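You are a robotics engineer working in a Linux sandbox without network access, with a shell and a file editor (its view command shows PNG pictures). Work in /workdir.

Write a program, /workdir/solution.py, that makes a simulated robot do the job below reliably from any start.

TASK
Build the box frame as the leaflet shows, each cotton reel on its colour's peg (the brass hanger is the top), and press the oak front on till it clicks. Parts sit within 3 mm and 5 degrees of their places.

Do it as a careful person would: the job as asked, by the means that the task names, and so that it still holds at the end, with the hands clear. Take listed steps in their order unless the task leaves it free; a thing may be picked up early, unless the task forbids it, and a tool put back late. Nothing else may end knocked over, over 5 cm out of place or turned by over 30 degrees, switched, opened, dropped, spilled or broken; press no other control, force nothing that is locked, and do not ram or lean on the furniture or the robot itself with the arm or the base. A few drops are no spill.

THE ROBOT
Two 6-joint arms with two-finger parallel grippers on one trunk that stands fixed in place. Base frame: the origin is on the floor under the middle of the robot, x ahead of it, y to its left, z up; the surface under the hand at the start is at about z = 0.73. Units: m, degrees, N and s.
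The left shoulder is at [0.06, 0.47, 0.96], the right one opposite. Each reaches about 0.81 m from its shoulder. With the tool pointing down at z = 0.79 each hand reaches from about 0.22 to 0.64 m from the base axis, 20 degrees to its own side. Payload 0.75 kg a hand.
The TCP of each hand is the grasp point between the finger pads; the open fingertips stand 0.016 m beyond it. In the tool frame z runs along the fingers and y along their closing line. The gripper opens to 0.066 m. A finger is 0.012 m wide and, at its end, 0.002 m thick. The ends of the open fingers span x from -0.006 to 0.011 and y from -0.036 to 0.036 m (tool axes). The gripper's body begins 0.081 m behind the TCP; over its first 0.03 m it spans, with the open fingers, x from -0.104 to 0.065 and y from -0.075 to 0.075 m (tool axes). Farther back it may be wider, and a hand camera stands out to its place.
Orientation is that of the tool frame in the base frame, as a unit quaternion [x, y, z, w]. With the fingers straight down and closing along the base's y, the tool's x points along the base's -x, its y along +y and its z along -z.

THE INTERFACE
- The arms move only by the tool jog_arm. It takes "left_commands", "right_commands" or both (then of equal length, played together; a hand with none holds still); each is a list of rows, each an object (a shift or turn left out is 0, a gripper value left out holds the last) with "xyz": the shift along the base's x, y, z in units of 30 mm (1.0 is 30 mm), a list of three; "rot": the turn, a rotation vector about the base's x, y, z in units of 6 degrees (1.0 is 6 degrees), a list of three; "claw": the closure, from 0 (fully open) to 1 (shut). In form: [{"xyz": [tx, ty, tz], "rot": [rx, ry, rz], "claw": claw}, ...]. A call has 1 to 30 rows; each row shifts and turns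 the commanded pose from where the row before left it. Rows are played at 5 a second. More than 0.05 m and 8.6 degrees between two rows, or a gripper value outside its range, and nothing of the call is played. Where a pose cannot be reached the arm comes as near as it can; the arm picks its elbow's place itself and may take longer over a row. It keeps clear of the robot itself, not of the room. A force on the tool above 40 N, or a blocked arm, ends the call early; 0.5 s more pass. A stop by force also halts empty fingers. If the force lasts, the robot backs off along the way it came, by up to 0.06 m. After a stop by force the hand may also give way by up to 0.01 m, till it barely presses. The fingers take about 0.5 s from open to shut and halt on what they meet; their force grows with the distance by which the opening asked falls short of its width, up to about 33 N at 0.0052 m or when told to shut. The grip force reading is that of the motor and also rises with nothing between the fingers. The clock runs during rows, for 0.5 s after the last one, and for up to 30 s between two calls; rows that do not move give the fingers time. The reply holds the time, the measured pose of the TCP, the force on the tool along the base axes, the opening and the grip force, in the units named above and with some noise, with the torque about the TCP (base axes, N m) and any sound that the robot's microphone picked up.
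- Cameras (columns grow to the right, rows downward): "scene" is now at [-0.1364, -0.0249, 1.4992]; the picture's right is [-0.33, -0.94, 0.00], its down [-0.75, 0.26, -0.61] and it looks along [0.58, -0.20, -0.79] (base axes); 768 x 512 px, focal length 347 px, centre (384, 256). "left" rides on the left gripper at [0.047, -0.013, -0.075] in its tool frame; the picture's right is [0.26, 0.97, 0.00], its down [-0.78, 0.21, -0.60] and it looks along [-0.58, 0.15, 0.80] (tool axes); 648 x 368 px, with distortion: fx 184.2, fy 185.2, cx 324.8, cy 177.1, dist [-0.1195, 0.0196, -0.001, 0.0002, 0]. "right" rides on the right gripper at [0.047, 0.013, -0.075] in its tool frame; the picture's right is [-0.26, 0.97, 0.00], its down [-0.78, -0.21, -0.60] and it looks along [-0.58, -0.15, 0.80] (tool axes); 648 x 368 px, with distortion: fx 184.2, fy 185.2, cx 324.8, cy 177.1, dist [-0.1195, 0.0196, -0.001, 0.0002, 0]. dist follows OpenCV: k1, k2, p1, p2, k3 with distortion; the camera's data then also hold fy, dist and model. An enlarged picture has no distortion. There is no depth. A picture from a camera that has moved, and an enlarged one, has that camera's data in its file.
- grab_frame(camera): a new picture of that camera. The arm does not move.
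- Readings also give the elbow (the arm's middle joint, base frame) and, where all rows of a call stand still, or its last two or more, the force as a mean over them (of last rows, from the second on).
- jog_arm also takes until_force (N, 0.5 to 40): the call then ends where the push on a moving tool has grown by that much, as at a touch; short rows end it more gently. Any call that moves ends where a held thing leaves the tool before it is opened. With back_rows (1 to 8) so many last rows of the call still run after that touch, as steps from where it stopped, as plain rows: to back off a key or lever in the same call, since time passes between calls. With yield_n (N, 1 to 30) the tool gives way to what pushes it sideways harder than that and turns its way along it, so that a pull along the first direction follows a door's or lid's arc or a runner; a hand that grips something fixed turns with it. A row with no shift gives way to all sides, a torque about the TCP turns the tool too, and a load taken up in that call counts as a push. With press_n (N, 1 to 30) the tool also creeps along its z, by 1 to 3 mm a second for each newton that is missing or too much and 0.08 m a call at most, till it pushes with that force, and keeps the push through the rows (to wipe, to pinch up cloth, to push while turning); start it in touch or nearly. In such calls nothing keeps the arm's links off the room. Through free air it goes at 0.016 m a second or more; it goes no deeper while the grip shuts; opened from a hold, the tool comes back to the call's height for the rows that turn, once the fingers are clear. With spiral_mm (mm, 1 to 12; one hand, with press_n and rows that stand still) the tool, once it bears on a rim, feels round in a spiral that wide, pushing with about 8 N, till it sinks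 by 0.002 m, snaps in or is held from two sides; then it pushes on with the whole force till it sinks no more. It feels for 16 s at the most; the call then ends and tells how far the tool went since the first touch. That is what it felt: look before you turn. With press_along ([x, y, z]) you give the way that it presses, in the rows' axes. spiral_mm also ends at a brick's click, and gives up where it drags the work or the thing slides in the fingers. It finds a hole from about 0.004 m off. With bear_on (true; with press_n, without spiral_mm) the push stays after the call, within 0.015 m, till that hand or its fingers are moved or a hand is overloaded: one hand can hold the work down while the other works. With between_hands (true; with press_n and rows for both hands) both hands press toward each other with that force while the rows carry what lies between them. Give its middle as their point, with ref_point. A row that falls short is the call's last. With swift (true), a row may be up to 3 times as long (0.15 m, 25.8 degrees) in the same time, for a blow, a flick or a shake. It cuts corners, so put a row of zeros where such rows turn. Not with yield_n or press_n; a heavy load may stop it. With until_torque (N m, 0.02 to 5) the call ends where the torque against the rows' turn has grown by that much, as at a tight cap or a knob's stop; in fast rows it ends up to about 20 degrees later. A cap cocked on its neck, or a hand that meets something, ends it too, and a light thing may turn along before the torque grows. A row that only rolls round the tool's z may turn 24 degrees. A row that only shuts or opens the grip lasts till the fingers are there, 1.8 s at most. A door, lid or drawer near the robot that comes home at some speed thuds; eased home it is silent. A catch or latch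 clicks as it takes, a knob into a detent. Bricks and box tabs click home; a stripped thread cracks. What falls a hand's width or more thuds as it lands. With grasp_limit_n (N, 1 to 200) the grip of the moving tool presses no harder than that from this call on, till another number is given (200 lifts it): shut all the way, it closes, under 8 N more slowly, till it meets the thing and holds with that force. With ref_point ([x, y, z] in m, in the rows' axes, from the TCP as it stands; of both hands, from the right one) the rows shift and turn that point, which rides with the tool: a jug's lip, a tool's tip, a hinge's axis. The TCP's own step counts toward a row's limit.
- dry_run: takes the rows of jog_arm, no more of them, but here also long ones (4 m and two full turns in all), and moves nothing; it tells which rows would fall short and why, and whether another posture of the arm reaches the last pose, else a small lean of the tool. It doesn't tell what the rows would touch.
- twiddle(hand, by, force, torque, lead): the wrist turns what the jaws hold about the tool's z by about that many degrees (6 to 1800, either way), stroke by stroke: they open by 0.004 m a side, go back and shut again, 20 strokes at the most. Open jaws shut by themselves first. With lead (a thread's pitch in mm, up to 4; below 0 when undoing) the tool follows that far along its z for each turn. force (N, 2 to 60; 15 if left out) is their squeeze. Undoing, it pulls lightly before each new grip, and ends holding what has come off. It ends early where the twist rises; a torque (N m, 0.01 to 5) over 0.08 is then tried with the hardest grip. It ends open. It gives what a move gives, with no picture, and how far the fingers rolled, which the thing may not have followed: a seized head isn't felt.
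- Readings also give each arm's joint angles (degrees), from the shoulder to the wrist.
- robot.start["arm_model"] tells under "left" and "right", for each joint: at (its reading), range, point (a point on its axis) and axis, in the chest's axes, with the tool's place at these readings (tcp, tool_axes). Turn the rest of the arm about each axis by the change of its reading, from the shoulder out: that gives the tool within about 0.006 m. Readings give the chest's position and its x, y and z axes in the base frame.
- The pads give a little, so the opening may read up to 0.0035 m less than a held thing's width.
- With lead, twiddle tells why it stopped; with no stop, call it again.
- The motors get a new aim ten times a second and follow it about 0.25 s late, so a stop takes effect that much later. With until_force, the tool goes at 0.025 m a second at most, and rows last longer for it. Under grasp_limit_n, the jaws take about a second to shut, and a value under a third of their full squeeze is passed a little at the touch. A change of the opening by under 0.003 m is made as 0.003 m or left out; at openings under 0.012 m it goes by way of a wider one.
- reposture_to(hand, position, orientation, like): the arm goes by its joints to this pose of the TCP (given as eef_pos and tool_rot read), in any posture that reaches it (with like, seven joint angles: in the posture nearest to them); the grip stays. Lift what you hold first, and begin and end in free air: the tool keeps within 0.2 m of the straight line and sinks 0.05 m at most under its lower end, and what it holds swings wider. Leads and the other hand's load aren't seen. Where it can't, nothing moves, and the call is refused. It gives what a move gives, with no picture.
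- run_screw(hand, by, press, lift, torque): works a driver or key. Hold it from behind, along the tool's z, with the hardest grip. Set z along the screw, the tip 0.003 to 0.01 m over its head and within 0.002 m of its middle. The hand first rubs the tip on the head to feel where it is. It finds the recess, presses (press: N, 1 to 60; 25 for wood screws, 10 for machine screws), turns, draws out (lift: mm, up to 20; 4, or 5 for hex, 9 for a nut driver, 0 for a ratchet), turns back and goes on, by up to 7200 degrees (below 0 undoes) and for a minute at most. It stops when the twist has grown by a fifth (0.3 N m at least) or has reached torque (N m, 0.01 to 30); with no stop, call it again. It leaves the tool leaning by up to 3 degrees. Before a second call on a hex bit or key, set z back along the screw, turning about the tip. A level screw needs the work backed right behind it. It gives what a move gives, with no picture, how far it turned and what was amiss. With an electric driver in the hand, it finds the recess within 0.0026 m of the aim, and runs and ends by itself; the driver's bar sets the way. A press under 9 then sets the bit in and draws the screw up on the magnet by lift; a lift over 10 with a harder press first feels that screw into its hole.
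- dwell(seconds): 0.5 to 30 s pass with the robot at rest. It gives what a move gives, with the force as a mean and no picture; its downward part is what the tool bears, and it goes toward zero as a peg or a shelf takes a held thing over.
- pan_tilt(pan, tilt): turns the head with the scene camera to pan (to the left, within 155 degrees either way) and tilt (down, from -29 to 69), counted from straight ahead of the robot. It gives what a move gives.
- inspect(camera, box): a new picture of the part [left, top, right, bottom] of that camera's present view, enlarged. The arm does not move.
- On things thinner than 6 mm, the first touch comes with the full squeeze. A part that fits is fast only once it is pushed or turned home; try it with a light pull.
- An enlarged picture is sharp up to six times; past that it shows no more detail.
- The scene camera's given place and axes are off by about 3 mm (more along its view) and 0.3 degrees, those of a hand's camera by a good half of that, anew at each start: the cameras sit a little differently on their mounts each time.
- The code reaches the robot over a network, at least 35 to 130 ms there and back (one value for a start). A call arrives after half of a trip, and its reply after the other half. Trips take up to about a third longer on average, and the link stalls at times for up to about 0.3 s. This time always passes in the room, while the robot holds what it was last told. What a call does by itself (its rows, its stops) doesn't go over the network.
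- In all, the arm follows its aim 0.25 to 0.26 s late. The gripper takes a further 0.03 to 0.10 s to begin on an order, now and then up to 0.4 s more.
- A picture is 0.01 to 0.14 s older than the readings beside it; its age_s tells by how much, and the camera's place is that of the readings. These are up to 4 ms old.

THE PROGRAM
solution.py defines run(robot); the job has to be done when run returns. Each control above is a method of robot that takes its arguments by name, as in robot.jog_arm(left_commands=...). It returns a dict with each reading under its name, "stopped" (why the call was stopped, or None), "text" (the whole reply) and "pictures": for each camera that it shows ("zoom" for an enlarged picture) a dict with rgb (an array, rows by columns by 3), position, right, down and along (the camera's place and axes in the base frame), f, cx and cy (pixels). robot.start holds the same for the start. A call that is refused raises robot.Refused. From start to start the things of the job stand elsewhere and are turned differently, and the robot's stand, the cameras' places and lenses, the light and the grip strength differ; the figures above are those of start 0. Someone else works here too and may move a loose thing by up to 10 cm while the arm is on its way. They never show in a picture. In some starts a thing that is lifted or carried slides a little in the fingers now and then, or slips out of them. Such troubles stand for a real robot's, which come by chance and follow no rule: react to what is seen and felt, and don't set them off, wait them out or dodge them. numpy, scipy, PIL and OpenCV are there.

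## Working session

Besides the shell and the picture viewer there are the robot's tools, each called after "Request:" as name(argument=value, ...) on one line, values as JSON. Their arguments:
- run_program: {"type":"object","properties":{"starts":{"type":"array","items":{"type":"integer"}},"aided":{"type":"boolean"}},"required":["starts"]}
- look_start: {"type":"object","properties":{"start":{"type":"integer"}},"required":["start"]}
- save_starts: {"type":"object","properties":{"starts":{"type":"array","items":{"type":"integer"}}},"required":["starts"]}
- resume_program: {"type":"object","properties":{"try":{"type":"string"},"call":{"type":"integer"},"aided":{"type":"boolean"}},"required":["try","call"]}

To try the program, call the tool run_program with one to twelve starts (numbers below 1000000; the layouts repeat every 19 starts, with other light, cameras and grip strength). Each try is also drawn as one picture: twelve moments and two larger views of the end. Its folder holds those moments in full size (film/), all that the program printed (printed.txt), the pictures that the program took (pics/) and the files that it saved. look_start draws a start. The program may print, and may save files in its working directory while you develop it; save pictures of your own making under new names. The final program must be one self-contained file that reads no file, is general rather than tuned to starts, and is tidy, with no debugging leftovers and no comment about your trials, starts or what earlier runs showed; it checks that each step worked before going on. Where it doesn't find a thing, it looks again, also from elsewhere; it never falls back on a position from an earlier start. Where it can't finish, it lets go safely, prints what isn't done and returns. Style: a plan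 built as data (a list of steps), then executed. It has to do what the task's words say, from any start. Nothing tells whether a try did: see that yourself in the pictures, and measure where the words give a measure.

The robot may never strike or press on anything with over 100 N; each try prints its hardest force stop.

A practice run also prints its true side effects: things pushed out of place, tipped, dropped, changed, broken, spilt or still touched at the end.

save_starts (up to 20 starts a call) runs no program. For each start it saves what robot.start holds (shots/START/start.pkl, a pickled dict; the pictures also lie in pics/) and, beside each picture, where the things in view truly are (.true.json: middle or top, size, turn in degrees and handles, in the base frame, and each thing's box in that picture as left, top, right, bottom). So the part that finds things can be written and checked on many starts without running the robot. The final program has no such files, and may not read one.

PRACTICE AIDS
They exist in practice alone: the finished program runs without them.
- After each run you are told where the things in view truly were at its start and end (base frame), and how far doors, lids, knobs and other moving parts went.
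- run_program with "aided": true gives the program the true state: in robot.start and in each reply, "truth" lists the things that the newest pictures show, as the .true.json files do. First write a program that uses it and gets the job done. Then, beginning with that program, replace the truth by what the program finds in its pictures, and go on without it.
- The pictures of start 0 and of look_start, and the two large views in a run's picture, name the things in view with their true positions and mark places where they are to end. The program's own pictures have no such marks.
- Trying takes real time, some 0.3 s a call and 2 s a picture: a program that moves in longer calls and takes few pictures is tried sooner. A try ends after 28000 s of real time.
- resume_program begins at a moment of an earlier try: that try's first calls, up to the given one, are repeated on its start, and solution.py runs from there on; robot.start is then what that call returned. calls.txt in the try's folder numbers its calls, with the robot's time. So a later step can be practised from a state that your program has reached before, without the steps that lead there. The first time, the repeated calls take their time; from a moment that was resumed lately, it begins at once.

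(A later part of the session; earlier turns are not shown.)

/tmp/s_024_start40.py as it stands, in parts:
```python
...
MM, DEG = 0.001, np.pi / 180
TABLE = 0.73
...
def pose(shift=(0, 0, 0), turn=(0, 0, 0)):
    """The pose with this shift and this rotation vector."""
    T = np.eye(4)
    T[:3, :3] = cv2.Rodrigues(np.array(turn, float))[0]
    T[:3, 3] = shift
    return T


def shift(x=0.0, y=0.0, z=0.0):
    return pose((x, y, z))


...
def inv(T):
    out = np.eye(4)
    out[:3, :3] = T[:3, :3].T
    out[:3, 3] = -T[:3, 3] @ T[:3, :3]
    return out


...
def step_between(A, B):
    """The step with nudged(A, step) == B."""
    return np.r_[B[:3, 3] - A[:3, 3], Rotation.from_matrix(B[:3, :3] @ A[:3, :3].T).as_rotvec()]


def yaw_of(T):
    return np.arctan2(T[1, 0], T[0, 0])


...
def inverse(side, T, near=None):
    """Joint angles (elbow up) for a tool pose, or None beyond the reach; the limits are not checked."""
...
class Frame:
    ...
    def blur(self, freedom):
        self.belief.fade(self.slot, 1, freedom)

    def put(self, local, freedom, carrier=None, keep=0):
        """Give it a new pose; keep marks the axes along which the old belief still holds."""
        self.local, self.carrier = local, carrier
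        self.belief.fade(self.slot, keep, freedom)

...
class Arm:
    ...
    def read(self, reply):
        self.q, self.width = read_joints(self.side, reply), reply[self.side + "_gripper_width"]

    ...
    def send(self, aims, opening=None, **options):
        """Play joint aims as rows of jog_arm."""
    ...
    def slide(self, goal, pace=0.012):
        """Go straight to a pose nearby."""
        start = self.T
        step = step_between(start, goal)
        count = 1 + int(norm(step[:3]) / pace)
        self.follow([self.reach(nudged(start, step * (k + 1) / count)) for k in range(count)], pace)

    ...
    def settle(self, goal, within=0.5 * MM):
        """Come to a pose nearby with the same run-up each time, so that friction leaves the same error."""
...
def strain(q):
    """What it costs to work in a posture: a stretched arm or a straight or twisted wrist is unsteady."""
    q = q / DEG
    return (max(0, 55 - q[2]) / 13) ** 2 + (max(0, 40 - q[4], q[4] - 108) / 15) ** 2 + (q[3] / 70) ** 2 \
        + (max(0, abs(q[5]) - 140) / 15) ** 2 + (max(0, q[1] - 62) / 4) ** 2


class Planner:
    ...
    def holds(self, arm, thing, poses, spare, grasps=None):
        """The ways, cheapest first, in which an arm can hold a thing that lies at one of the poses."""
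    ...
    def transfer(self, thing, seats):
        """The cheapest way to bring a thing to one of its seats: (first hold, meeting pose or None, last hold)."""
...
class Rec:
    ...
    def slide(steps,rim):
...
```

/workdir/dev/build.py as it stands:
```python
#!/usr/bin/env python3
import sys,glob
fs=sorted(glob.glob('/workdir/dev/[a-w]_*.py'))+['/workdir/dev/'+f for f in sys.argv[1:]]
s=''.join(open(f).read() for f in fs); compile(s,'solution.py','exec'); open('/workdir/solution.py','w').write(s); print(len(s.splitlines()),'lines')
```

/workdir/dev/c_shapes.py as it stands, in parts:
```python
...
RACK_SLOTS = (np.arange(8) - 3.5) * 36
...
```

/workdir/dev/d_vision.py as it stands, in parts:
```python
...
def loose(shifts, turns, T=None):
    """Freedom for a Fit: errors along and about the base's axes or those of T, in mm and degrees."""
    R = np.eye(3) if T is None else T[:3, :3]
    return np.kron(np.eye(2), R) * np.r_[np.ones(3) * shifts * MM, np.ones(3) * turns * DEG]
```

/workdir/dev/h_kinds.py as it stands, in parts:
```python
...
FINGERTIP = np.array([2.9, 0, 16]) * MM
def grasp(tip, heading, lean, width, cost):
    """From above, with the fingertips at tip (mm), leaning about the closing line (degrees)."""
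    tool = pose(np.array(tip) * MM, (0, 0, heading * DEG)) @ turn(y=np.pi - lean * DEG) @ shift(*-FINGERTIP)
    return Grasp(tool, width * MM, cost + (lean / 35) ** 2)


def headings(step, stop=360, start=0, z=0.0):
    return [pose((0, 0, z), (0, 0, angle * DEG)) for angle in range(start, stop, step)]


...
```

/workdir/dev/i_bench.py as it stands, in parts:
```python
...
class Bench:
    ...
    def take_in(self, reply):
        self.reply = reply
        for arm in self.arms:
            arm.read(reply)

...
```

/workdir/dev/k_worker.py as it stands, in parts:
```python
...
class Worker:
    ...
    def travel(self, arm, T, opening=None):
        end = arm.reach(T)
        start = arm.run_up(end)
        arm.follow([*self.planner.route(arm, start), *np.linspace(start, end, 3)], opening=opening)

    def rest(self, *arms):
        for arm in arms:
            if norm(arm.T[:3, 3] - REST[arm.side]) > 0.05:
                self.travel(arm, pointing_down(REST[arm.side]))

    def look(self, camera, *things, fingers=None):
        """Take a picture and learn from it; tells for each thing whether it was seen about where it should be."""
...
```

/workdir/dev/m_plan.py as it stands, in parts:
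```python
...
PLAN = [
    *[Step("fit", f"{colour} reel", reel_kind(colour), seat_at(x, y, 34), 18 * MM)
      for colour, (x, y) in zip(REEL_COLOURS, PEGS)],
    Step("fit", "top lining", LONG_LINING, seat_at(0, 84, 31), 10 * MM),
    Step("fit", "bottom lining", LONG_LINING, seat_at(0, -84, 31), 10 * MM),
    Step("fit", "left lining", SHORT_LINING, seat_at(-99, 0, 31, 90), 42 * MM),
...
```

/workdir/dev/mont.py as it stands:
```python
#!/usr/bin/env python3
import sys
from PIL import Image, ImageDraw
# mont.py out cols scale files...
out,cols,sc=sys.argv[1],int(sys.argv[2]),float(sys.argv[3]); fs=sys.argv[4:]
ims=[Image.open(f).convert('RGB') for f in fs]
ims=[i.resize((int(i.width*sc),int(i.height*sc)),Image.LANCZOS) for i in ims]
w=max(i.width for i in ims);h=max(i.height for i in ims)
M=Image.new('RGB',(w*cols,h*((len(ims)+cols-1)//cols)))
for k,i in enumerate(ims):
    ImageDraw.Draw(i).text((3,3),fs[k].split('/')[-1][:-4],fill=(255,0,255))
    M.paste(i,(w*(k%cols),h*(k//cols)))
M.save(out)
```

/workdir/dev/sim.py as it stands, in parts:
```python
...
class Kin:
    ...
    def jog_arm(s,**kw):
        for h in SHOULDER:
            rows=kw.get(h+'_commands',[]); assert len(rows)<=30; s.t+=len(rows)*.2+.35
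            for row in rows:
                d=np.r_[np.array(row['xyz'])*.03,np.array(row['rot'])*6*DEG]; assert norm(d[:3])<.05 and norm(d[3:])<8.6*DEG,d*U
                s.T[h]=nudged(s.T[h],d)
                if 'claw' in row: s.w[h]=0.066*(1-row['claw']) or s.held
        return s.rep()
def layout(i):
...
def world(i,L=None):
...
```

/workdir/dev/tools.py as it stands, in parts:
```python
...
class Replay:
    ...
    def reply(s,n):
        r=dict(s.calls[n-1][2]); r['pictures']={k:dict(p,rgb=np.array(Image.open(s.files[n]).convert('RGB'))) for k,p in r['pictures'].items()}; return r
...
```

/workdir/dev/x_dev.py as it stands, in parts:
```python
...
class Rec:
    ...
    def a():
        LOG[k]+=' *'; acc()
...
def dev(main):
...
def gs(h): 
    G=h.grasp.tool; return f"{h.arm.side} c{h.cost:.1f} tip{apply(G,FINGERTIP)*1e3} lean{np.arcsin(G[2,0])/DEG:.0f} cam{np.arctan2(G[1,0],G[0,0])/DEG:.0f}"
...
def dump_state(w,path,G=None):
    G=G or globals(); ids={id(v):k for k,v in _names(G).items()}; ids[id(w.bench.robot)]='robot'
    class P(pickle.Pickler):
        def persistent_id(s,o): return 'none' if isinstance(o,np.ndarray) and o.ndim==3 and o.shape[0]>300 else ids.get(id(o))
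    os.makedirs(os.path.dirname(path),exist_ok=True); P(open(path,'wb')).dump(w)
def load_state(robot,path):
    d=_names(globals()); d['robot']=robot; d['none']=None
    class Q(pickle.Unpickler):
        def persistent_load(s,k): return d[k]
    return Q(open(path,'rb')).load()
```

```bash
cd /workdir && head -8 runs/027_start40/printed.txt; grep '>' runs/027_start40/log.txt; ls runs/027_start40/ov runs/027_start40/state runs/027_start40/pics | tr '\n' ' '; python3 dev/mont.py /tmp/a.png 2 1 runs/027_start40/ov/0096.jpg runs/027_start40/ov/0093.jpg runs/027_start40/ov/0092.jpg runs/027_start40/ov/0080.jpg
```

```text
[np.True_, np.True_, np.True_] err [-0.1 -3.3 -0.  -0.4  0.6 -0.2] slip [-0.9  0.4 -2.3 -0.3 -0.1  0.2] 0.0238 [-12.3, -8.3, 3.1] back [ 426.6 -159.6]
[np.True_, np.True_, np.True_] err [-1.9  1.4  2.9 -0.3  1.6  0. ] slip [-0.6  1.6 -3.2 -1.4 -0.1  0.6] 0.0238 [11.3, 4.8, -8.6] back [ 426.7 -159.6]
0.18
[np.True_, np.True_, np.True_] err [-3.1 -1.5  0.5 -0.  -0.1  0.1] slip [-0.2 -0.6 -1.4  0.1 -0.3  0.5] 0.0238 [-11.0, -7.4, 0.1] back [ 426.8 -159.7]
[np.True_, np.True_, np.True_] err [ 1.4  1.6 -0.7  0.3 -0.5 -0.8] slip [ 0.  -0.2  0.3  0.6  0.1  0.6] 0.0238 [-13.1, -7.2, -0.9] back [ 426.8 -159.7]
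[np.True_, np.True_, np.True_] err [-0.5 -0.  -0.8 -0.6 -0.  -0.1] slip [-0.2  1.2 -0.9  0.2 -0.3  0.3] 0.0238 [13.4, 7.3, -7.3] back [ 426.8 -159.8]
0.1
[np.True_, np.True_, np.True_] err [-2.1 -5.8 -0.6 -0.5 -0.1 -0.3] slip [-0.2  0.3 -1.1  0.6 -0.1  0.4] 0.0238 [-13.8, -9.0, -1.7] back [ 426.9 -159.8]
runs/027_start40/ov: 0002.jpg 0004.jpg 0009.jpg 0010.jpg 0012.jpg 0013.jpg 0015.jpg 0016.jpg 0018.jpg 0019.jpg 0022.jpg 0024.jpg 0026.jpg 0031.jpg 0032.jpg 0034.jpg 0035.jpg 0037.jpg 0038.jpg 0041.jpg 0043.jpg 0045.jpg 0050.jpg 0051.jpg 0053.jpg 0054.jpg 0056.jpg 0057.jpg 0060.jpg 0062.jpg 0064.jpg 0071.jpg 0072.jpg 0074.jpg 0075.jpg 0077.jpg 0078.jpg 0080.jpg 0081.jpg 0083.jpg 0084.jpg 0086.jpg 0087.jpg 0089.jpg 0090.jpg 0092.jpg 0093.jpg 0096.jpg  runs/027_start40/pics: 581_zoom.json 581_zoom.png 583_zoom.json 583_zoom.png 585_zoom.json 585_zoom.png 590_zoom.json 590_zoom.png 591_zoom.json 591_zoom.png 593_zoom.json 593_zoom.png 594_zoom.json 594_zoom.png 596_zoom.json 596_zoom.png 597_zoom.json 597_zoom.png 599_zoom.json 599_zoom.png 600_zoom.json 600_zoom.png 603_zoom.json 603_zoom.png 605_zoom.json 605_zoom.png 607_zoom.json 607_zoom.png 612_zoom.json 612_zoom.png 613_zoom.json 613_zoom.png 615_zoom.json 615_zoom.png 616_zoom.json 616_zoom.png 618_zoom.json 618_zoom.png 619_zoom.json 619_zoom.png 623_zoom.json 623_zoom.png 625_zoom.json 625_zoom.png 627_zoom.json 627_zoom.png 632_zoom.json 632_zoom.png 633_zoom.json 633_zoom.png 635_zoom.json 635_zoom.png 636_zoom.json 636_zoom.png 638_zoom.json 638_zoom.png 639_zoom.json 639_zoom.png 642_zoom.json 642_zoom.png 644_zoom.json 644_zoom.png 646_zoom.json 646_zoom.png 653_zoom.json 653_zoom.png 654_zoom.json 654_zoom.png 656_zoom.json 656_zoom.png 657_zoom.json 657_zoom.png 659_zoom.json 659_zoom.png 660_zoom.json 660_zoom.png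 662_zoom.json 662_zoom.png 663_zoom.json 663_zoom.png 666_zoom.json 666_zoom.png 667_zoom.json 667_zoom.png 669_zoom.json 669_zoom.png 670_zoom.json 670_zoom.png 672_zoom.json 672_zoom.png 673_zoom.json 673_zoom.png 675_zoom.json 675_zoom.png 676_zoom.json 676_zoom.png 679_zoom.json 679_zoom.png  runs/027_start40/state: 22.pkl 41.pkl 60.pkl 96.pkl 
```

View /tmp/a.png

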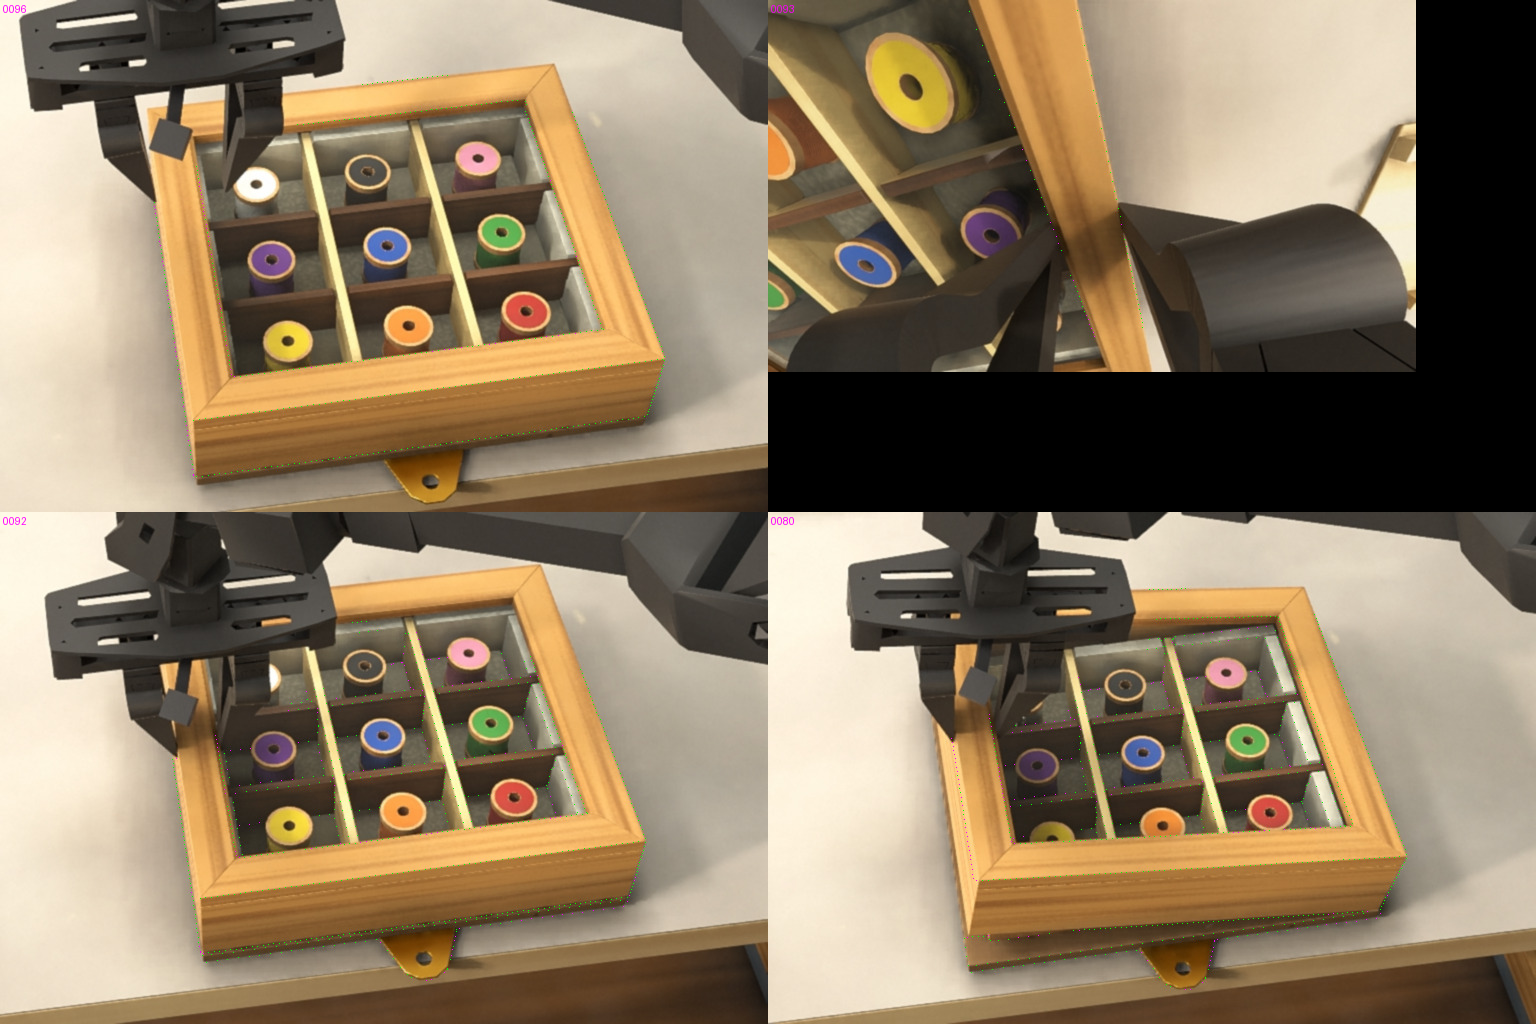

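```bash
cd /workdir && cat > dev/x_f4.py <<'E'
RESUME='/workdir/runs/027_start40/state/96.pkl'
def main(robot):
    w=load_state(robot,RESUME); b=w.bench; P=w.planner; arm=b.right; fr=b.things[-1]; back=b.back; TIP=shift(*FINGERTIP)
    twin=min(headings(180),key=lambda A:abs(step_between(fr.T,back.T@A)[5]))
    def rel():
        fr.blur(loose(1.5,.7)); w.look(b.head,fr,back); print('  rel',step_between(shift(z=.01)@twin,inv(back.T)@fr.T)*U,'tip',(inv(back.T)@arm.T@TIP)[:3,3]*1e3,b.reply['right_force'],b.reply['text'].split('\n')[-1][:150])
    for x,y in ((-110,0),(110,0)):
        T=min((back.T@grasp((x,y,68),h,0,0,0).tool for h in range(0,360,90)),key=lambda T:strain(inverse('right',T))+abs(inverse('right',T)[5]))
        w.travel(arm,shift(z=.03)@T,0); arm.settle(shift(z=.005)@T,.001); arm.slide(shift(z=-.002)@T,.003); rel()
        for n in (8,16,24,30):
            arm.send([arm.aim]*8,press_n=n,press_along=[0,0,-1]); print(n,[l for l in b.reply['text'].split('\n') if not l.startswith(('t:','left','right','chest','head'))]); rel()
        arm.aim=arm.q; arm.slide(shift(z=.06)@arm.T); rel()
    dump_state(w,f'state/{len(REC.calls)}.pkl')
run=dev(main)
E
dev/build.py x_dev.py x_f4.py; tail -1 runs/027_start40/calls.txt; grep -n "press_n" -A3 dev/x_*.py | head -30
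```

```text
1509 lines
621 1190.0 s inspect
dev/x_f4.py:11:            arm.send([arm.aim]*8,press_n=n,press_along=[0,0,-1]); print(n,[l for l in b.reply['text'].split('\n') if not l.startswith(('t:','left','right','chest','head'))]); rel()
dev/x_f4.py-12-        arm.aim=arm.q; arm.slide(shift(z=.06)@arm.T); rel()
dev/x_f4.py-13-    dump_state(w,f'state/{len(REC.calls)}.pkl')
dev/x_f4.py-14-run=dev(main)
--
dev/x_joint.py:12:            r=robot.jog_arm(right_commands=[{}]*(15 if mode=='press' else 3),press_n=5,press_along=[0,0,-1],**({'spiral_mm':4} if mode=='spiral' else {})); b.take_in(r); a.aim=a.q+lead(a.q,a.lean)
dev/x_joint.py-13-            log('   PRESSED',rel(),round(r['t']-t0,1),r['stopped'],r['right_force'])
dev/x_joint.py-14-run=dev(main)
```

Request:
resume_program(try="027_start40", call=621)

```text
start 40: the program ran to its end; ended at 1251 s after 28 calls; force stops 0; side effects: none; picture: runs/028_start40/film.png
truly, at the start (base frame, m): box frame back middle [0.46, -0.077, 0.749], turned 92.0 degrees; long lining strip middle [0.497, 0.111, 0.757], turned -5.0 degrees; long lining strip middle [0.499, 0.147, 0.757], turned -5.0 degrees; short lining strip middle [0.502, 0.183, 0.757], turned -5.0 degrees; short lining strip middle [0.505, 0.219, 0.757], turned -5.0 degrees; long divider middle [0.508, 0.255, 0.752], turned -5.0 degrees; long divider middle [0.511, 0.291, 0.752], turned -5.0 degrees; short divider middle [0.514, 0.327, 0.752], turned -5.0 degrees; short divider middle [0.517, 0.363, 0.752], turned -5.0 degrees; red cotton reel middle [0.417, -0.517, 0.744], turned -123.0 degrees; orange cotton reel middle [0.409, -0.364, 0.744], turned -101.0 degrees; yellow cotton reel middle [0.349, -0.304, 0.744], turned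 -94.0 degrees; green cotton reel middle [0.357, -0.471, 0.744], turned -117.0 degrees; blue cotton reel middle [0.347, -0.256, 0.744], turned -108.0 degrees; purple cotton reel middle [0.41, -0.26, 0.744], turned -88.0 degrees; pink cotton reel middle [0.419, -0.418, 0.744], turned -82.0 degrees
truly, at the end (base frame, m): box frame back middle [0.408, -0.162, 0.749], turned 91.0 degrees; long lining strip middle [0.338, -0.163, 0.761], turned -89.0 degrees; long lining strip middle [0.506, -0.161, 0.761], turned -89.0 degrees; short lining strip middle [0.423, -0.261, 0.761], turned -179.0 degrees; short lining strip middle [0.42, -0.063, 0.761], turned -179.0 degrees; long divider middle [0.394, -0.162, 0.766], turned -89.0 degrees; long divider middle [0.449, -0.162, 0.766], turned 91.0 degrees; short divider middle [0.422, -0.194, 0.766], turned 1.0 degrees; short divider middle [0.421, -0.13, 0.766], turned 1.0 degrees; red cotton reel middle [0.368, -0.227, 0.764], turned -125.0 degrees; orange cotton reel middle [0.368, -0.162, 0.764], turned -41.0 degrees; yellow cotton reel middle [0.367, -0.097, 0.764], turned 176.0 degrees; green cotton reel middle [0.423, -0.226, 0.764], turned -118.0 degrees; blue cotton reel middle [0.423, -0.161, 0.764], turned 43.0 degrees; purple cotton reel middle [0.422, -0.096, 0.764], turned 3.0 degrees; pink cotton reel middle [0.479, -0.225, 0.764], turned -51.0 degrees
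  rel [ 0.4  0.5  3.2  0.2  0.3 -0.1] tip [-110.1    1.1   65.5] [1.1, 0.8, 4.4] head pan, tilt: [-7.9, 48.9]
8 []
  rel [ 0.5 -0.   2.6  0.2 -0.1 -0. ] tip [-110.4   -0.    64. ] [-0.1, 0.5, 11.7] head pan, tilt: [-7.9, 48.9]
16 []
  rel [ 0.5 -0.2  2.4  0.2 -0.1  0. ] tip [-110.3   -0.2   64. ] [-2.2, -0.4, 19.4] head pan, tilt: [-7.9, 48.9]
24 []
  rel [ 0.5 -0.4  2.2  0.2 -0.1  0. ] tip [-110.2   -0.4   64.1] [-4.9, -2.6, 25.7] head pan, tilt: [-7.9, 48.9]
30 []
  rel [ 0.6 -0.6  2.   0.2 -0.   0. ] tip [-109.8   -0.5   64.1] [-5.4, -2.9, 35.1] head pan, tilt: [-7.9, 48.9]
  rel [ 0.7 -0.3  2.4  0.1  0.3  0.1] tip [-110.3    0.6  112.8] [-3.1, -1.2, -7.6] head pan, tilt: [-7.9, 48.9]
  rel [1.7 0.6 3.9 0.1 0.4 0.1] tip [110.3   0.6  65.4] [3.9, 5.2, 4.8] head pan, tilt: [-7.9, 48.9]
8 []
  rel [ 2.1  0.8  4.6  0.   0.8 -0. ] tip [111.4  -0.3  64. ] [1.9, 1.9, 12.5] head pan, tilt: [-7.9, 48.9]
16 []
  rel [ 2.3  0.8  4.8  0.   0.8 -0. ] tip [111.6  -0.5  64. ] [2.6, 3.0, 19.7] head pan, tilt: [-7.9, 48.9]
24 []
  rel [ 2.4  0.7  4.6  0.1  0.9 -0.1] tip [111.8  -0.7  64. ] [0.6, 0.5, 28.9] head pan, tilt: [-7.9, 48.9]
30 []
  rel [ 2.7  0.5  4.6  0.1  0.9 -0. ] tip [112.   -0.9  64.2] [-0.9, -2.0, 34.8] head pan, tilt: [-7.9, 48.9]
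  rel [ 2.   0.8  4.   0.2  0.5 -0.2] tip [110.8  -0.2 101.4] [-3.1, -4.3, -6.9] head pan, tilt: [-7.9, 48.9]
calls 28 real 209 cpu 26
```

```bash
cd /workdir && ls runs/003_start0/pics runs/004_start0/pics runs/002_start1/pics | head -60; ls *.png dev/*.png 2>/dev/null
```

```text
runs/002_start1/pics:
000_left.json
000_left.png
000_right.json
000_right.png
000_scene.json
000_scene.png

runs/003_start0/pics:
000_left.json
000_left.png
000_right.json
000_right.png
000_scene.json
000_scene.png
003_scene.json
003_scene.png
004_zoom.json
004_zoom.png
005_zoom.json
005_zoom.png
006_zoom.json
006_zoom.png
007_zoom.json
007_zoom.png
008_zoom.json
008_zoom.png

runs/004_start0/pics:
000_left.json
000_left.png
000_right.json
000_right.png
000_scene.json
000_scene.png
050_right.json
050_right.png
051_zoom.json
051_zoom.png
052_zoom.json
052_zoom.png
053_zoom.json
053_zoom.png
054_scene.json
054_scene.png
055_zoom.json
055_zoom.png
```

```bash
cd /workdir && python3 dev/mont.py /tmp/a.png 2 1 runs/003_start0/pics/004_zoom.png runs/004_start0/pics/051_zoom.png runs/004_start0/pics/052_zoom.png runs/004_start0/pics/053_zoom.png
```

```text
(no output)
```

View /tmp/a.png

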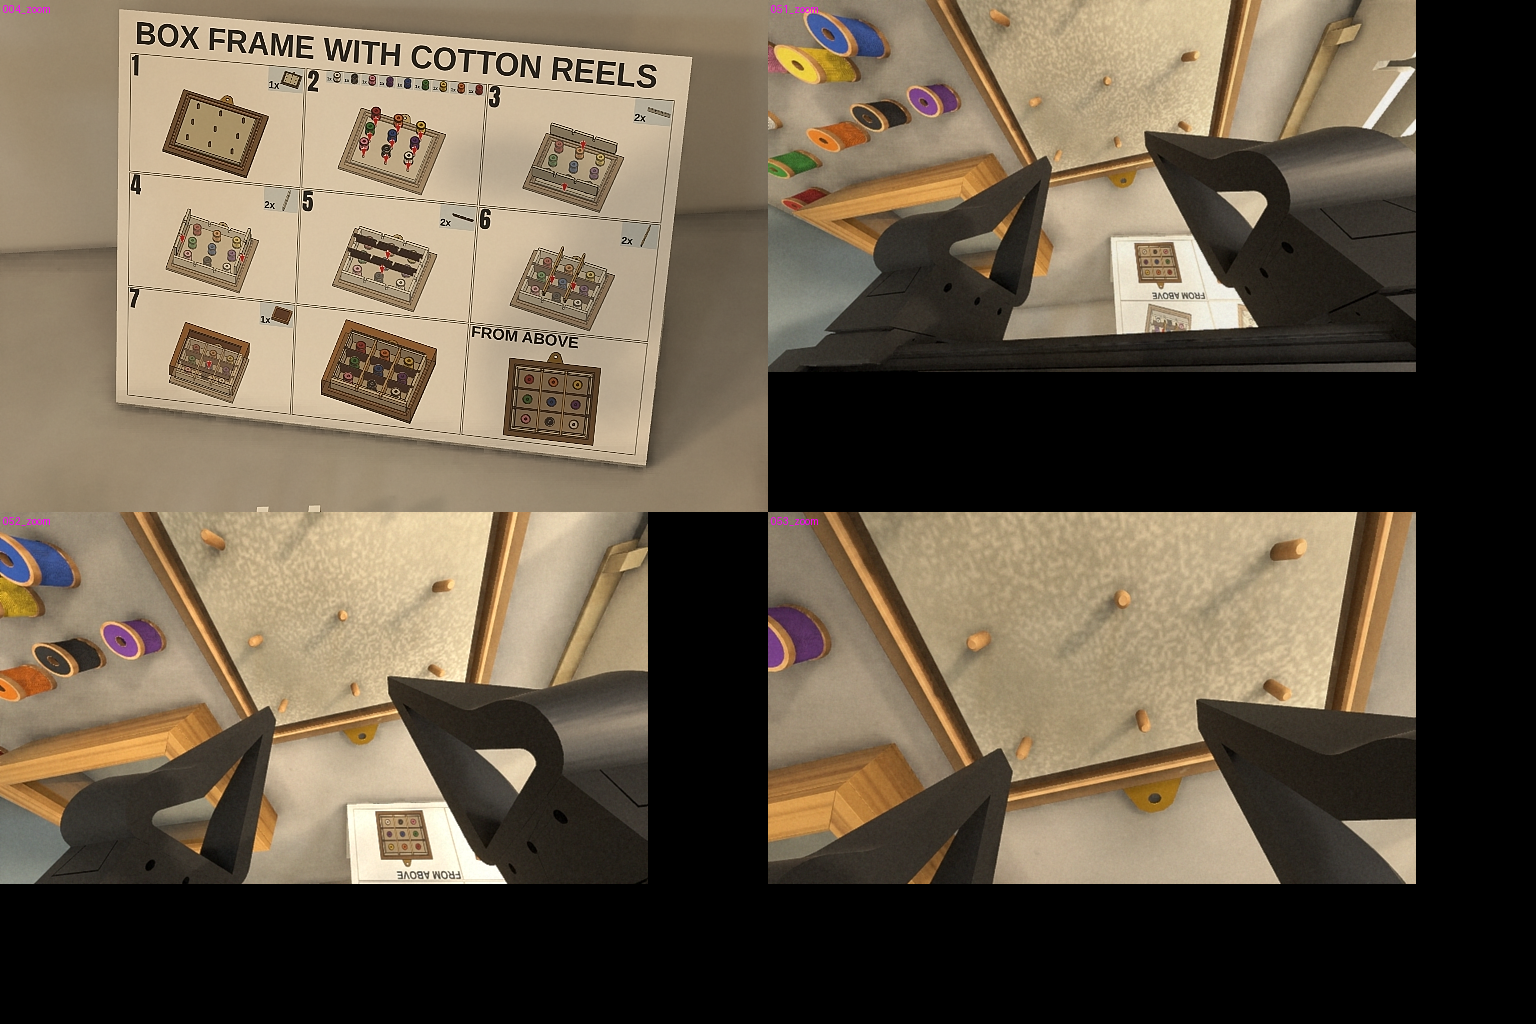

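```bash
cd /workdir && cat > dev/x_f4.py <<'E'
RESUME='/workdir/runs/027_start40/state/96.pkl'
def main(robot):
    w=load_state(robot,RESUME); b=w.bench; P=w.planner; fr=b.things[-1]; back=b.back; TIP=shift(*FINGERTIP)
    twin=min(headings(180),key=lambda A:abs(step_between(fr.T,back.T@A)[5]))
    def rel():
        t=[l for l in b.reply['text'].split('\n') if not l.startswith(('t:','left','right','chest','head'))]; k=[k for k in b.reply if not k.startswith(('left','right','chest','head'))]
        fr.blur(loose(1.5,.7)); w.look(b.head,fr,back); print('  rel',step_between(shift(z=.01)@twin,inv(back.T)@fr.T)*U,*[(inv(back.T)@a.T@TIP)[:3,3]*1e3 for a in b.arms],b.reply['left_force'][2],b.reply['right_force'][2],t,k if t else '')
    for arm,x in ((b.right,-110),(b.left,110)):
        h=P.holds(arm,fr,[back.T],0,[grasp((x,0,68),h,l,0,0) for h in range(0,360,15) for l in range(-40,41,8)])[0]; print(gs(h)); T=back.T@h.grasp.tool
        w.travel(arm,shift(z=.03)@T,0); w.look(arm.camera,fr,back); arm.settle(shift(z=.005)@T,.001); w.look(arm.camera,fr,back); arm.settle(shift(z=.005)@T,.001); arm.slide(shift(z=-.001)@T,.003); rel()
    for n in (3,6,9,12,16,22,30):
        b.take_in(robot.jog_arm(left_commands=[{}]*10,right_commands=[{}]*10,press_n=n,press_along=[0,0,-1])); print(n,end=''); rel()
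    for arm in b.arms: arm.aim=arm.q; arm.slide(shift(z=.07)@arm.T); rel()
    w.rest(*b.arms); rel(); rel()
    dump_state(w,f'state/{len(REC.calls)}.pkl')
run=dev(main)
E
dev/build.py x_dev.py x_f4.py
```

```text
1511 lines
```

Request:
resume_program(try="027_start40", call=621)

```text
start 40: the program ran to its end; ended at 1285 s after 40 calls; force stops 1, the hardest at 40 N; side effects: none; picture: runs/029_start40/film.png
truly, at the start (base frame, m): box frame back middle [0.46, -0.077, 0.749], turned 92.0 degrees; long lining strip middle [0.497, 0.111, 0.757], turned -5.0 degrees; long lining strip middle [0.499, 0.147, 0.757], turned -5.0 degrees; short lining strip middle [0.502, 0.183, 0.757], turned -5.0 degrees; short lining strip middle [0.505, 0.219, 0.757], turned -5.0 degrees; long divider middle [0.508, 0.255, 0.752], turned -5.0 degrees; long divider middle [0.511, 0.291, 0.752], turned -5.0 degrees; short divider middle [0.514, 0.327, 0.752], turned -5.0 degrees; short divider middle [0.517, 0.363, 0.752], turned -5.0 degrees; red cotton reel middle [0.417, -0.517, 0.744], turned -123.0 degrees; orange cotton reel middle [0.409, -0.364, 0.744], turned -101.0 degrees; yellow cotton reel middle [0.349, -0.304, 0.744], turned -94.0 degrees; green cotton reel middle [0.357, -0.471, 0.744], turned -117.0 degrees; blue cotton reel middle [0.347, -0.256, 0.744], turned -108.0 degrees; purple cotton reel middle [0.41, -0.26, 0.744], turned -88.0 degrees; pink cotton reel middle [0.419, -0.418, 0.744], turned -82.0 degrees
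truly, at the end (base frame, m): box frame back middle [0.408, -0.162, 0.749], turned 91.0 degrees; long lining strip middle [0.506, -0.161, 0.761], turned -89.0 degrees; short lining strip middle [0.423, -0.261, 0.761], turned -179.0 degrees; short lining strip middle [0.42, -0.063, 0.761], turned -179.0 degrees; long divider middle [0.394, -0.163, 0.766], turned -89.0 degrees; long divider middle [0.449, -0.162, 0.766], turned 91.0 degrees; short divider middle [0.422, -0.195, 0.766], turned 1.0 degrees; short divider middle [0.421, -0.13, 0.766], turned 1.0 degrees; red cotton reel middle [0.368, -0.227, 0.764], turned -125.0 degrees; orange cotton reel middle [0.368, -0.163, 0.764], turned -41.0 degrees; yellow cotton reel middle [0.367, -0.097, 0.764], turned 176.0 degrees; green cotton reel middle [0.423, -0.227, 0.764], turned -118.0 degrees; blue cotton reel middle [0.422, -0.162, 0.764], turned 43.0 degrees; purple cotton reel middle [0.421, -0.097, 0.764], turned 3.0 degrees; pink cotton reel middle [0.478, -0.226, 0.764], turned -51.0 degrees; black cotton reel middle [0.477, -0.161, 0.764], turned 56.0 degrees
right c0.0 tip[-110.    0.   68.] lean-0 cam120
  rel [ 0.2  0.2  2.9  0.2  0.4 -0.1] [642.1 118.5 327.3] [-109.9    0.2   67.6] 2.9 6.6 [] 
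left c0.0 tip[110.   0.  68.] lean-24 cam30
  rel [ 1.4  1.1  3.9  0.3 -0.2  0.3] [110.1  -0.3  68. ] [-110.2    0.1   67.1] 5.4 6.6 [] 
3  rel [ 1.6  1.5  4.3  0.4 -0.4  0.4] [108.6  -1.6  68.2] [-110.4   -0.    66.8] 7.3 8.2 [] 
6  rel [ 1.5  1.6  2.9  0.4 -0.3  0.3] [107.1  -2.2  67.1] [-110.1    0.1   65.9] 9.3 10.7 ['heard: snap'] ['stopped', 'text', 't', 'heard', 'pictures']
9  rel [ 1.6  1.7  3.   0.4 -0.3  0.3] [106.1  -2.7  67.1] [-110.2   -0.    65.7] 12.8 14.0 [] 
12  rel [ 1.6  1.7  3.1  0.5 -0.3  0.3] [104.7  -3.7  67.1] [-110.4   -0.1   65.7] 14.9 15.3 [] 
16  rel [ 1.6  1.6  3.   0.5 -0.3  0.4] [102.7  -5.   67.2] [-110.4   -0.3   65.6] 18.2 19.4 [] 
22  rel [ 1.4  1.2  2.8  0.5 -0.2  0.5] [98.7 -7.3 67.3] [-110.7   -0.5   65.1] 26.1 24.9 [] 
30  rel [ 1.5  1.4  3.   0.4 -0.1  0.4] [89.5 -1.7 61.5] [-110.4   -0.1   65.4] -2.5 0.8 ['stops so far: 1, the hardest at 40 N', 'stopped in row 6 (left hand): the force on the tool passed its limit at 40 N (the readings are from after the stop); the commanded pose is now the measured one'] ['stopped', 'text', 't', 'stops so far', 'stopped in row 6 (left hand)', 'pictures']
  rel [ 1.4  1.1  2.5  0.3 -0.2  0.4] [ 93.4 -10.7 148.5] [-110.7   -0.2   65.5] -7.5 -0.3 ['stops so far: 1, the hardest at 40 N'] ['stopped', 'text', 't', 'stops so far', 'pictures']
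  rel [ 1.2  1.   2.5  0.3 -0.   0.3] [ 93.4 -10.7 148.6] [-109.4   -2.7  143.2] -7.5 -9.1 ['stops so far: 1, the hardest at 40 N'] ['stopped', 'text', 't', 'stops so far', 'pictures']
  rel [ 0.4 -0.9  0.2  0.1  0.3  0. ] [642.  106.5 340.8] [-313.3  132.2  338.6] 7.2 6.9 ['stops so far: 1, the hardest at 40 N'] ['stopped', 'text', 't', 'stops so far', 'pictures']
  rel [ 0.3 -1.1 -0.   0.   0.4  0. ] [641.9 106.6 340.8] [-313.3  132.2  338.6] 7.2 6.9 ['stops so far: 1, the hardest at 40 N'] ['stopped', 'text', 't', 'stops so far', 'pictures']
calls 40 real 284 cpu 33
```

```bash
cd /workdir && cat > /tmp/h.py <<'E'
exec(open('/workdir/dev/sim.py').read())
for i in range(int(sys.argv[1]),19,2):
    L=layout(i); L.setdefault('leaflet',shift(.75,-.1,TABLE)); out=f"{i} back {L['back'][:2,3]*1e3} {yaw_of(L['back'])/DEG:.0f} rack {L['rack'][:2,3]*1e3} front {L['oak front'][:2,3]*1e3} leaf {L['leaflet'][:2,3]*1e3} {yaw_of(L['leaflet'])/DEG:.0f} wall {L['wall'][1,3]:.2f}:"
    w,b,parts=world(i,L); parts[-1].known=False
    for t,s in zip(parts[:9],PLAN): t.put(s.seat,loose(1,1),b.back)
    for xy in ((min(.41,L['back'][0,3]),L['back'][1,3]),(0.40,-0.16)):
        b.back.local=pose((*xy,TABLE),(0,0,yaw_of(L['back']))); n=0; c=[]
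        for t,y in zip(parts[9:17],RACK_SLOTS): t.put(shift(0,y*MM,6*MM+t.kind.body.high[2]),loose(1,1),b.rack)
        for t,s in zip(parts[9:17],PLAN[9:]):
            try: f,m,l=w.planner.transfer(t,[b.back.T@s.seat@tw for tw in t.kind.twins]); n+=m is not None; c.append(l.cost+l.grasp.cost)
            except Trouble: c.append(99)
            t.put(s.seat,loose(1,1),b.back)
        out+=f' | {n} {np.mean(c):.1f} {max(c):.1f}'
    print(out,flush=True)
E
(python3 /tmp/h.py 0 > /tmp/h0 2>&1 & python3 /tmp/h.py 1 > /tmp/h1 2>&1; wait); cat /tmp/h0 /tmp/h1 | sort -n
```

```text
0 back [ 345.1 -125.7] -94 rack [435.  195.4] front [ 473.7 -414.1] leaf [642.9  20.6] -14 wall -0.70: | 3 1.3 3.4 | 4 1.9 4.3
1 back [434.7 -50.2] -89 rack [608. 258.] front [ 574.3 -395.2] leaf [ 750. -100.] 0 wall -0.65: | 2 0.9 2.4 | 5 1.8 4.0
2 back [472.8 -73.5] 92 rack [504.  239.7] front [ 566.6 -381.2] leaf [730.5 -17.5] 4 wall -0.65: | 2 1.4 3.2 | 6 1.2 2.1
3 back [509.4 -52.4] -90 rack [451.6 262.2] front [ 575.  -374.3] leaf [705.7  43.6] 3 wall -0.65: | 2 0.8 2.7 | 5 1.0 3.2
4 back [449.5 -82.5] -88 rack [533.2 258.4] front [ 573.  -364.8] leaf [ 742. -132.] -10 wall -0.66: | 2 1.7 3.3 | 6 2.1 2.8
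5 back [420.9 -69.9] -87 rack [408.9 247. ] front [ 470.8 -359.8] leaf [ 660.8 -166.6] 3 wall -0.66: | 2 1.0 2.8 | 3 1.9 3.9
6 back [431.5 -64. ] -86 rack [419.  235.6] front [ 499.  -340.2] leaf [730. -60.] -5 wall -0.65: | 2 0.9 2.5 | 4 1.5 3.8
7 back [ 371.8 -118.8] -79 rack [396. 193.] front [ 466.1 -438.9] leaf [ 706. -144.] -15 wall -0.60: | 3 1.2 3.1 | 4 1.9 4.2
8 back [489.4 -93.7] -173 rack [391.1 225.8] front [ 521.  -416.6] leaf [699.2  16.9] -11 wall -0.71: | 2 1.6 4.0 | 5 1.0 2.6
9 back [492.3 -48.5] -178 rack [555.7 238.1] front [ 567.6 -374.6] leaf [757.2 -40.1] 2 wall -0.65: | 2 1.3 4.9 | 5 2.2 4.2
10 back [402.5 -67.3] -89 rack [393.1 250.5] front [ 531.9 -364.8] leaf [ 814. -120.] 35 wall -0.65: | 2 1.0 2.9 | 5 1.0 3.2
11 back [445.  -54.5] -180 rack [432.4 225.1] front [ 564.8 -348.4] leaf [766. -84.] -10 wall -0.66: | 2 1.1 3.2 | 4 1.4 2.9
12 back [480.8 -64.4] -172 rack [535.3 239.9] front [ 560.5 -403.9] leaf [ 745.4 -150.1] -5 wall -0.66: | 2 1.3 3.3 | 6 1.7 3.9
13 back [ 422.  -134.8] -93 rack [372.2 166.4] front [ 479.5 -436.7] leaf [ 672.1 -126.6] -2 wall -0.71: | 3 1.1 4.1 | 4 0.8 3.2
14 back [464.4 -76.5] 96 rack [422.2 258.2] front [ 466.1 -356.6] leaf [670. -84.] -5 wall -0.65: | 2 1.2 2.7 | 5 1.4 3.9
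15 back [430.1 -77.4] -95 rack [339.1 243.7] front [ 454.3 -383.7] leaf [ 646.7 -183.3] 7 wall -0.65: | 3 0.7 2.1 | 5 1.0 3.2
16 back [408.7 -83.3] -81 rack [487.5 239. ] front [ 482.6 -381.3] leaf [610. -84.] 30 wall -0.65: | 2 1.8 4.0 | 6 1.8 3.1
17 back [ 463.9 -179.1] -97 rack [494.1 124.7] front [ 526.3 -486.1] leaf [ 666.1 -199. ] -2 wall -0.75: | 5 1.1 2.6 | 5 0.8 1.7
18 back [371.7 -57.5] -179 rack [456.1 264.5] front [ 490.8 -373.1] leaf [ 682. -156.] 0 wall -0.66: | 1 1.1 4.3 | 5 1.4 3.1
```

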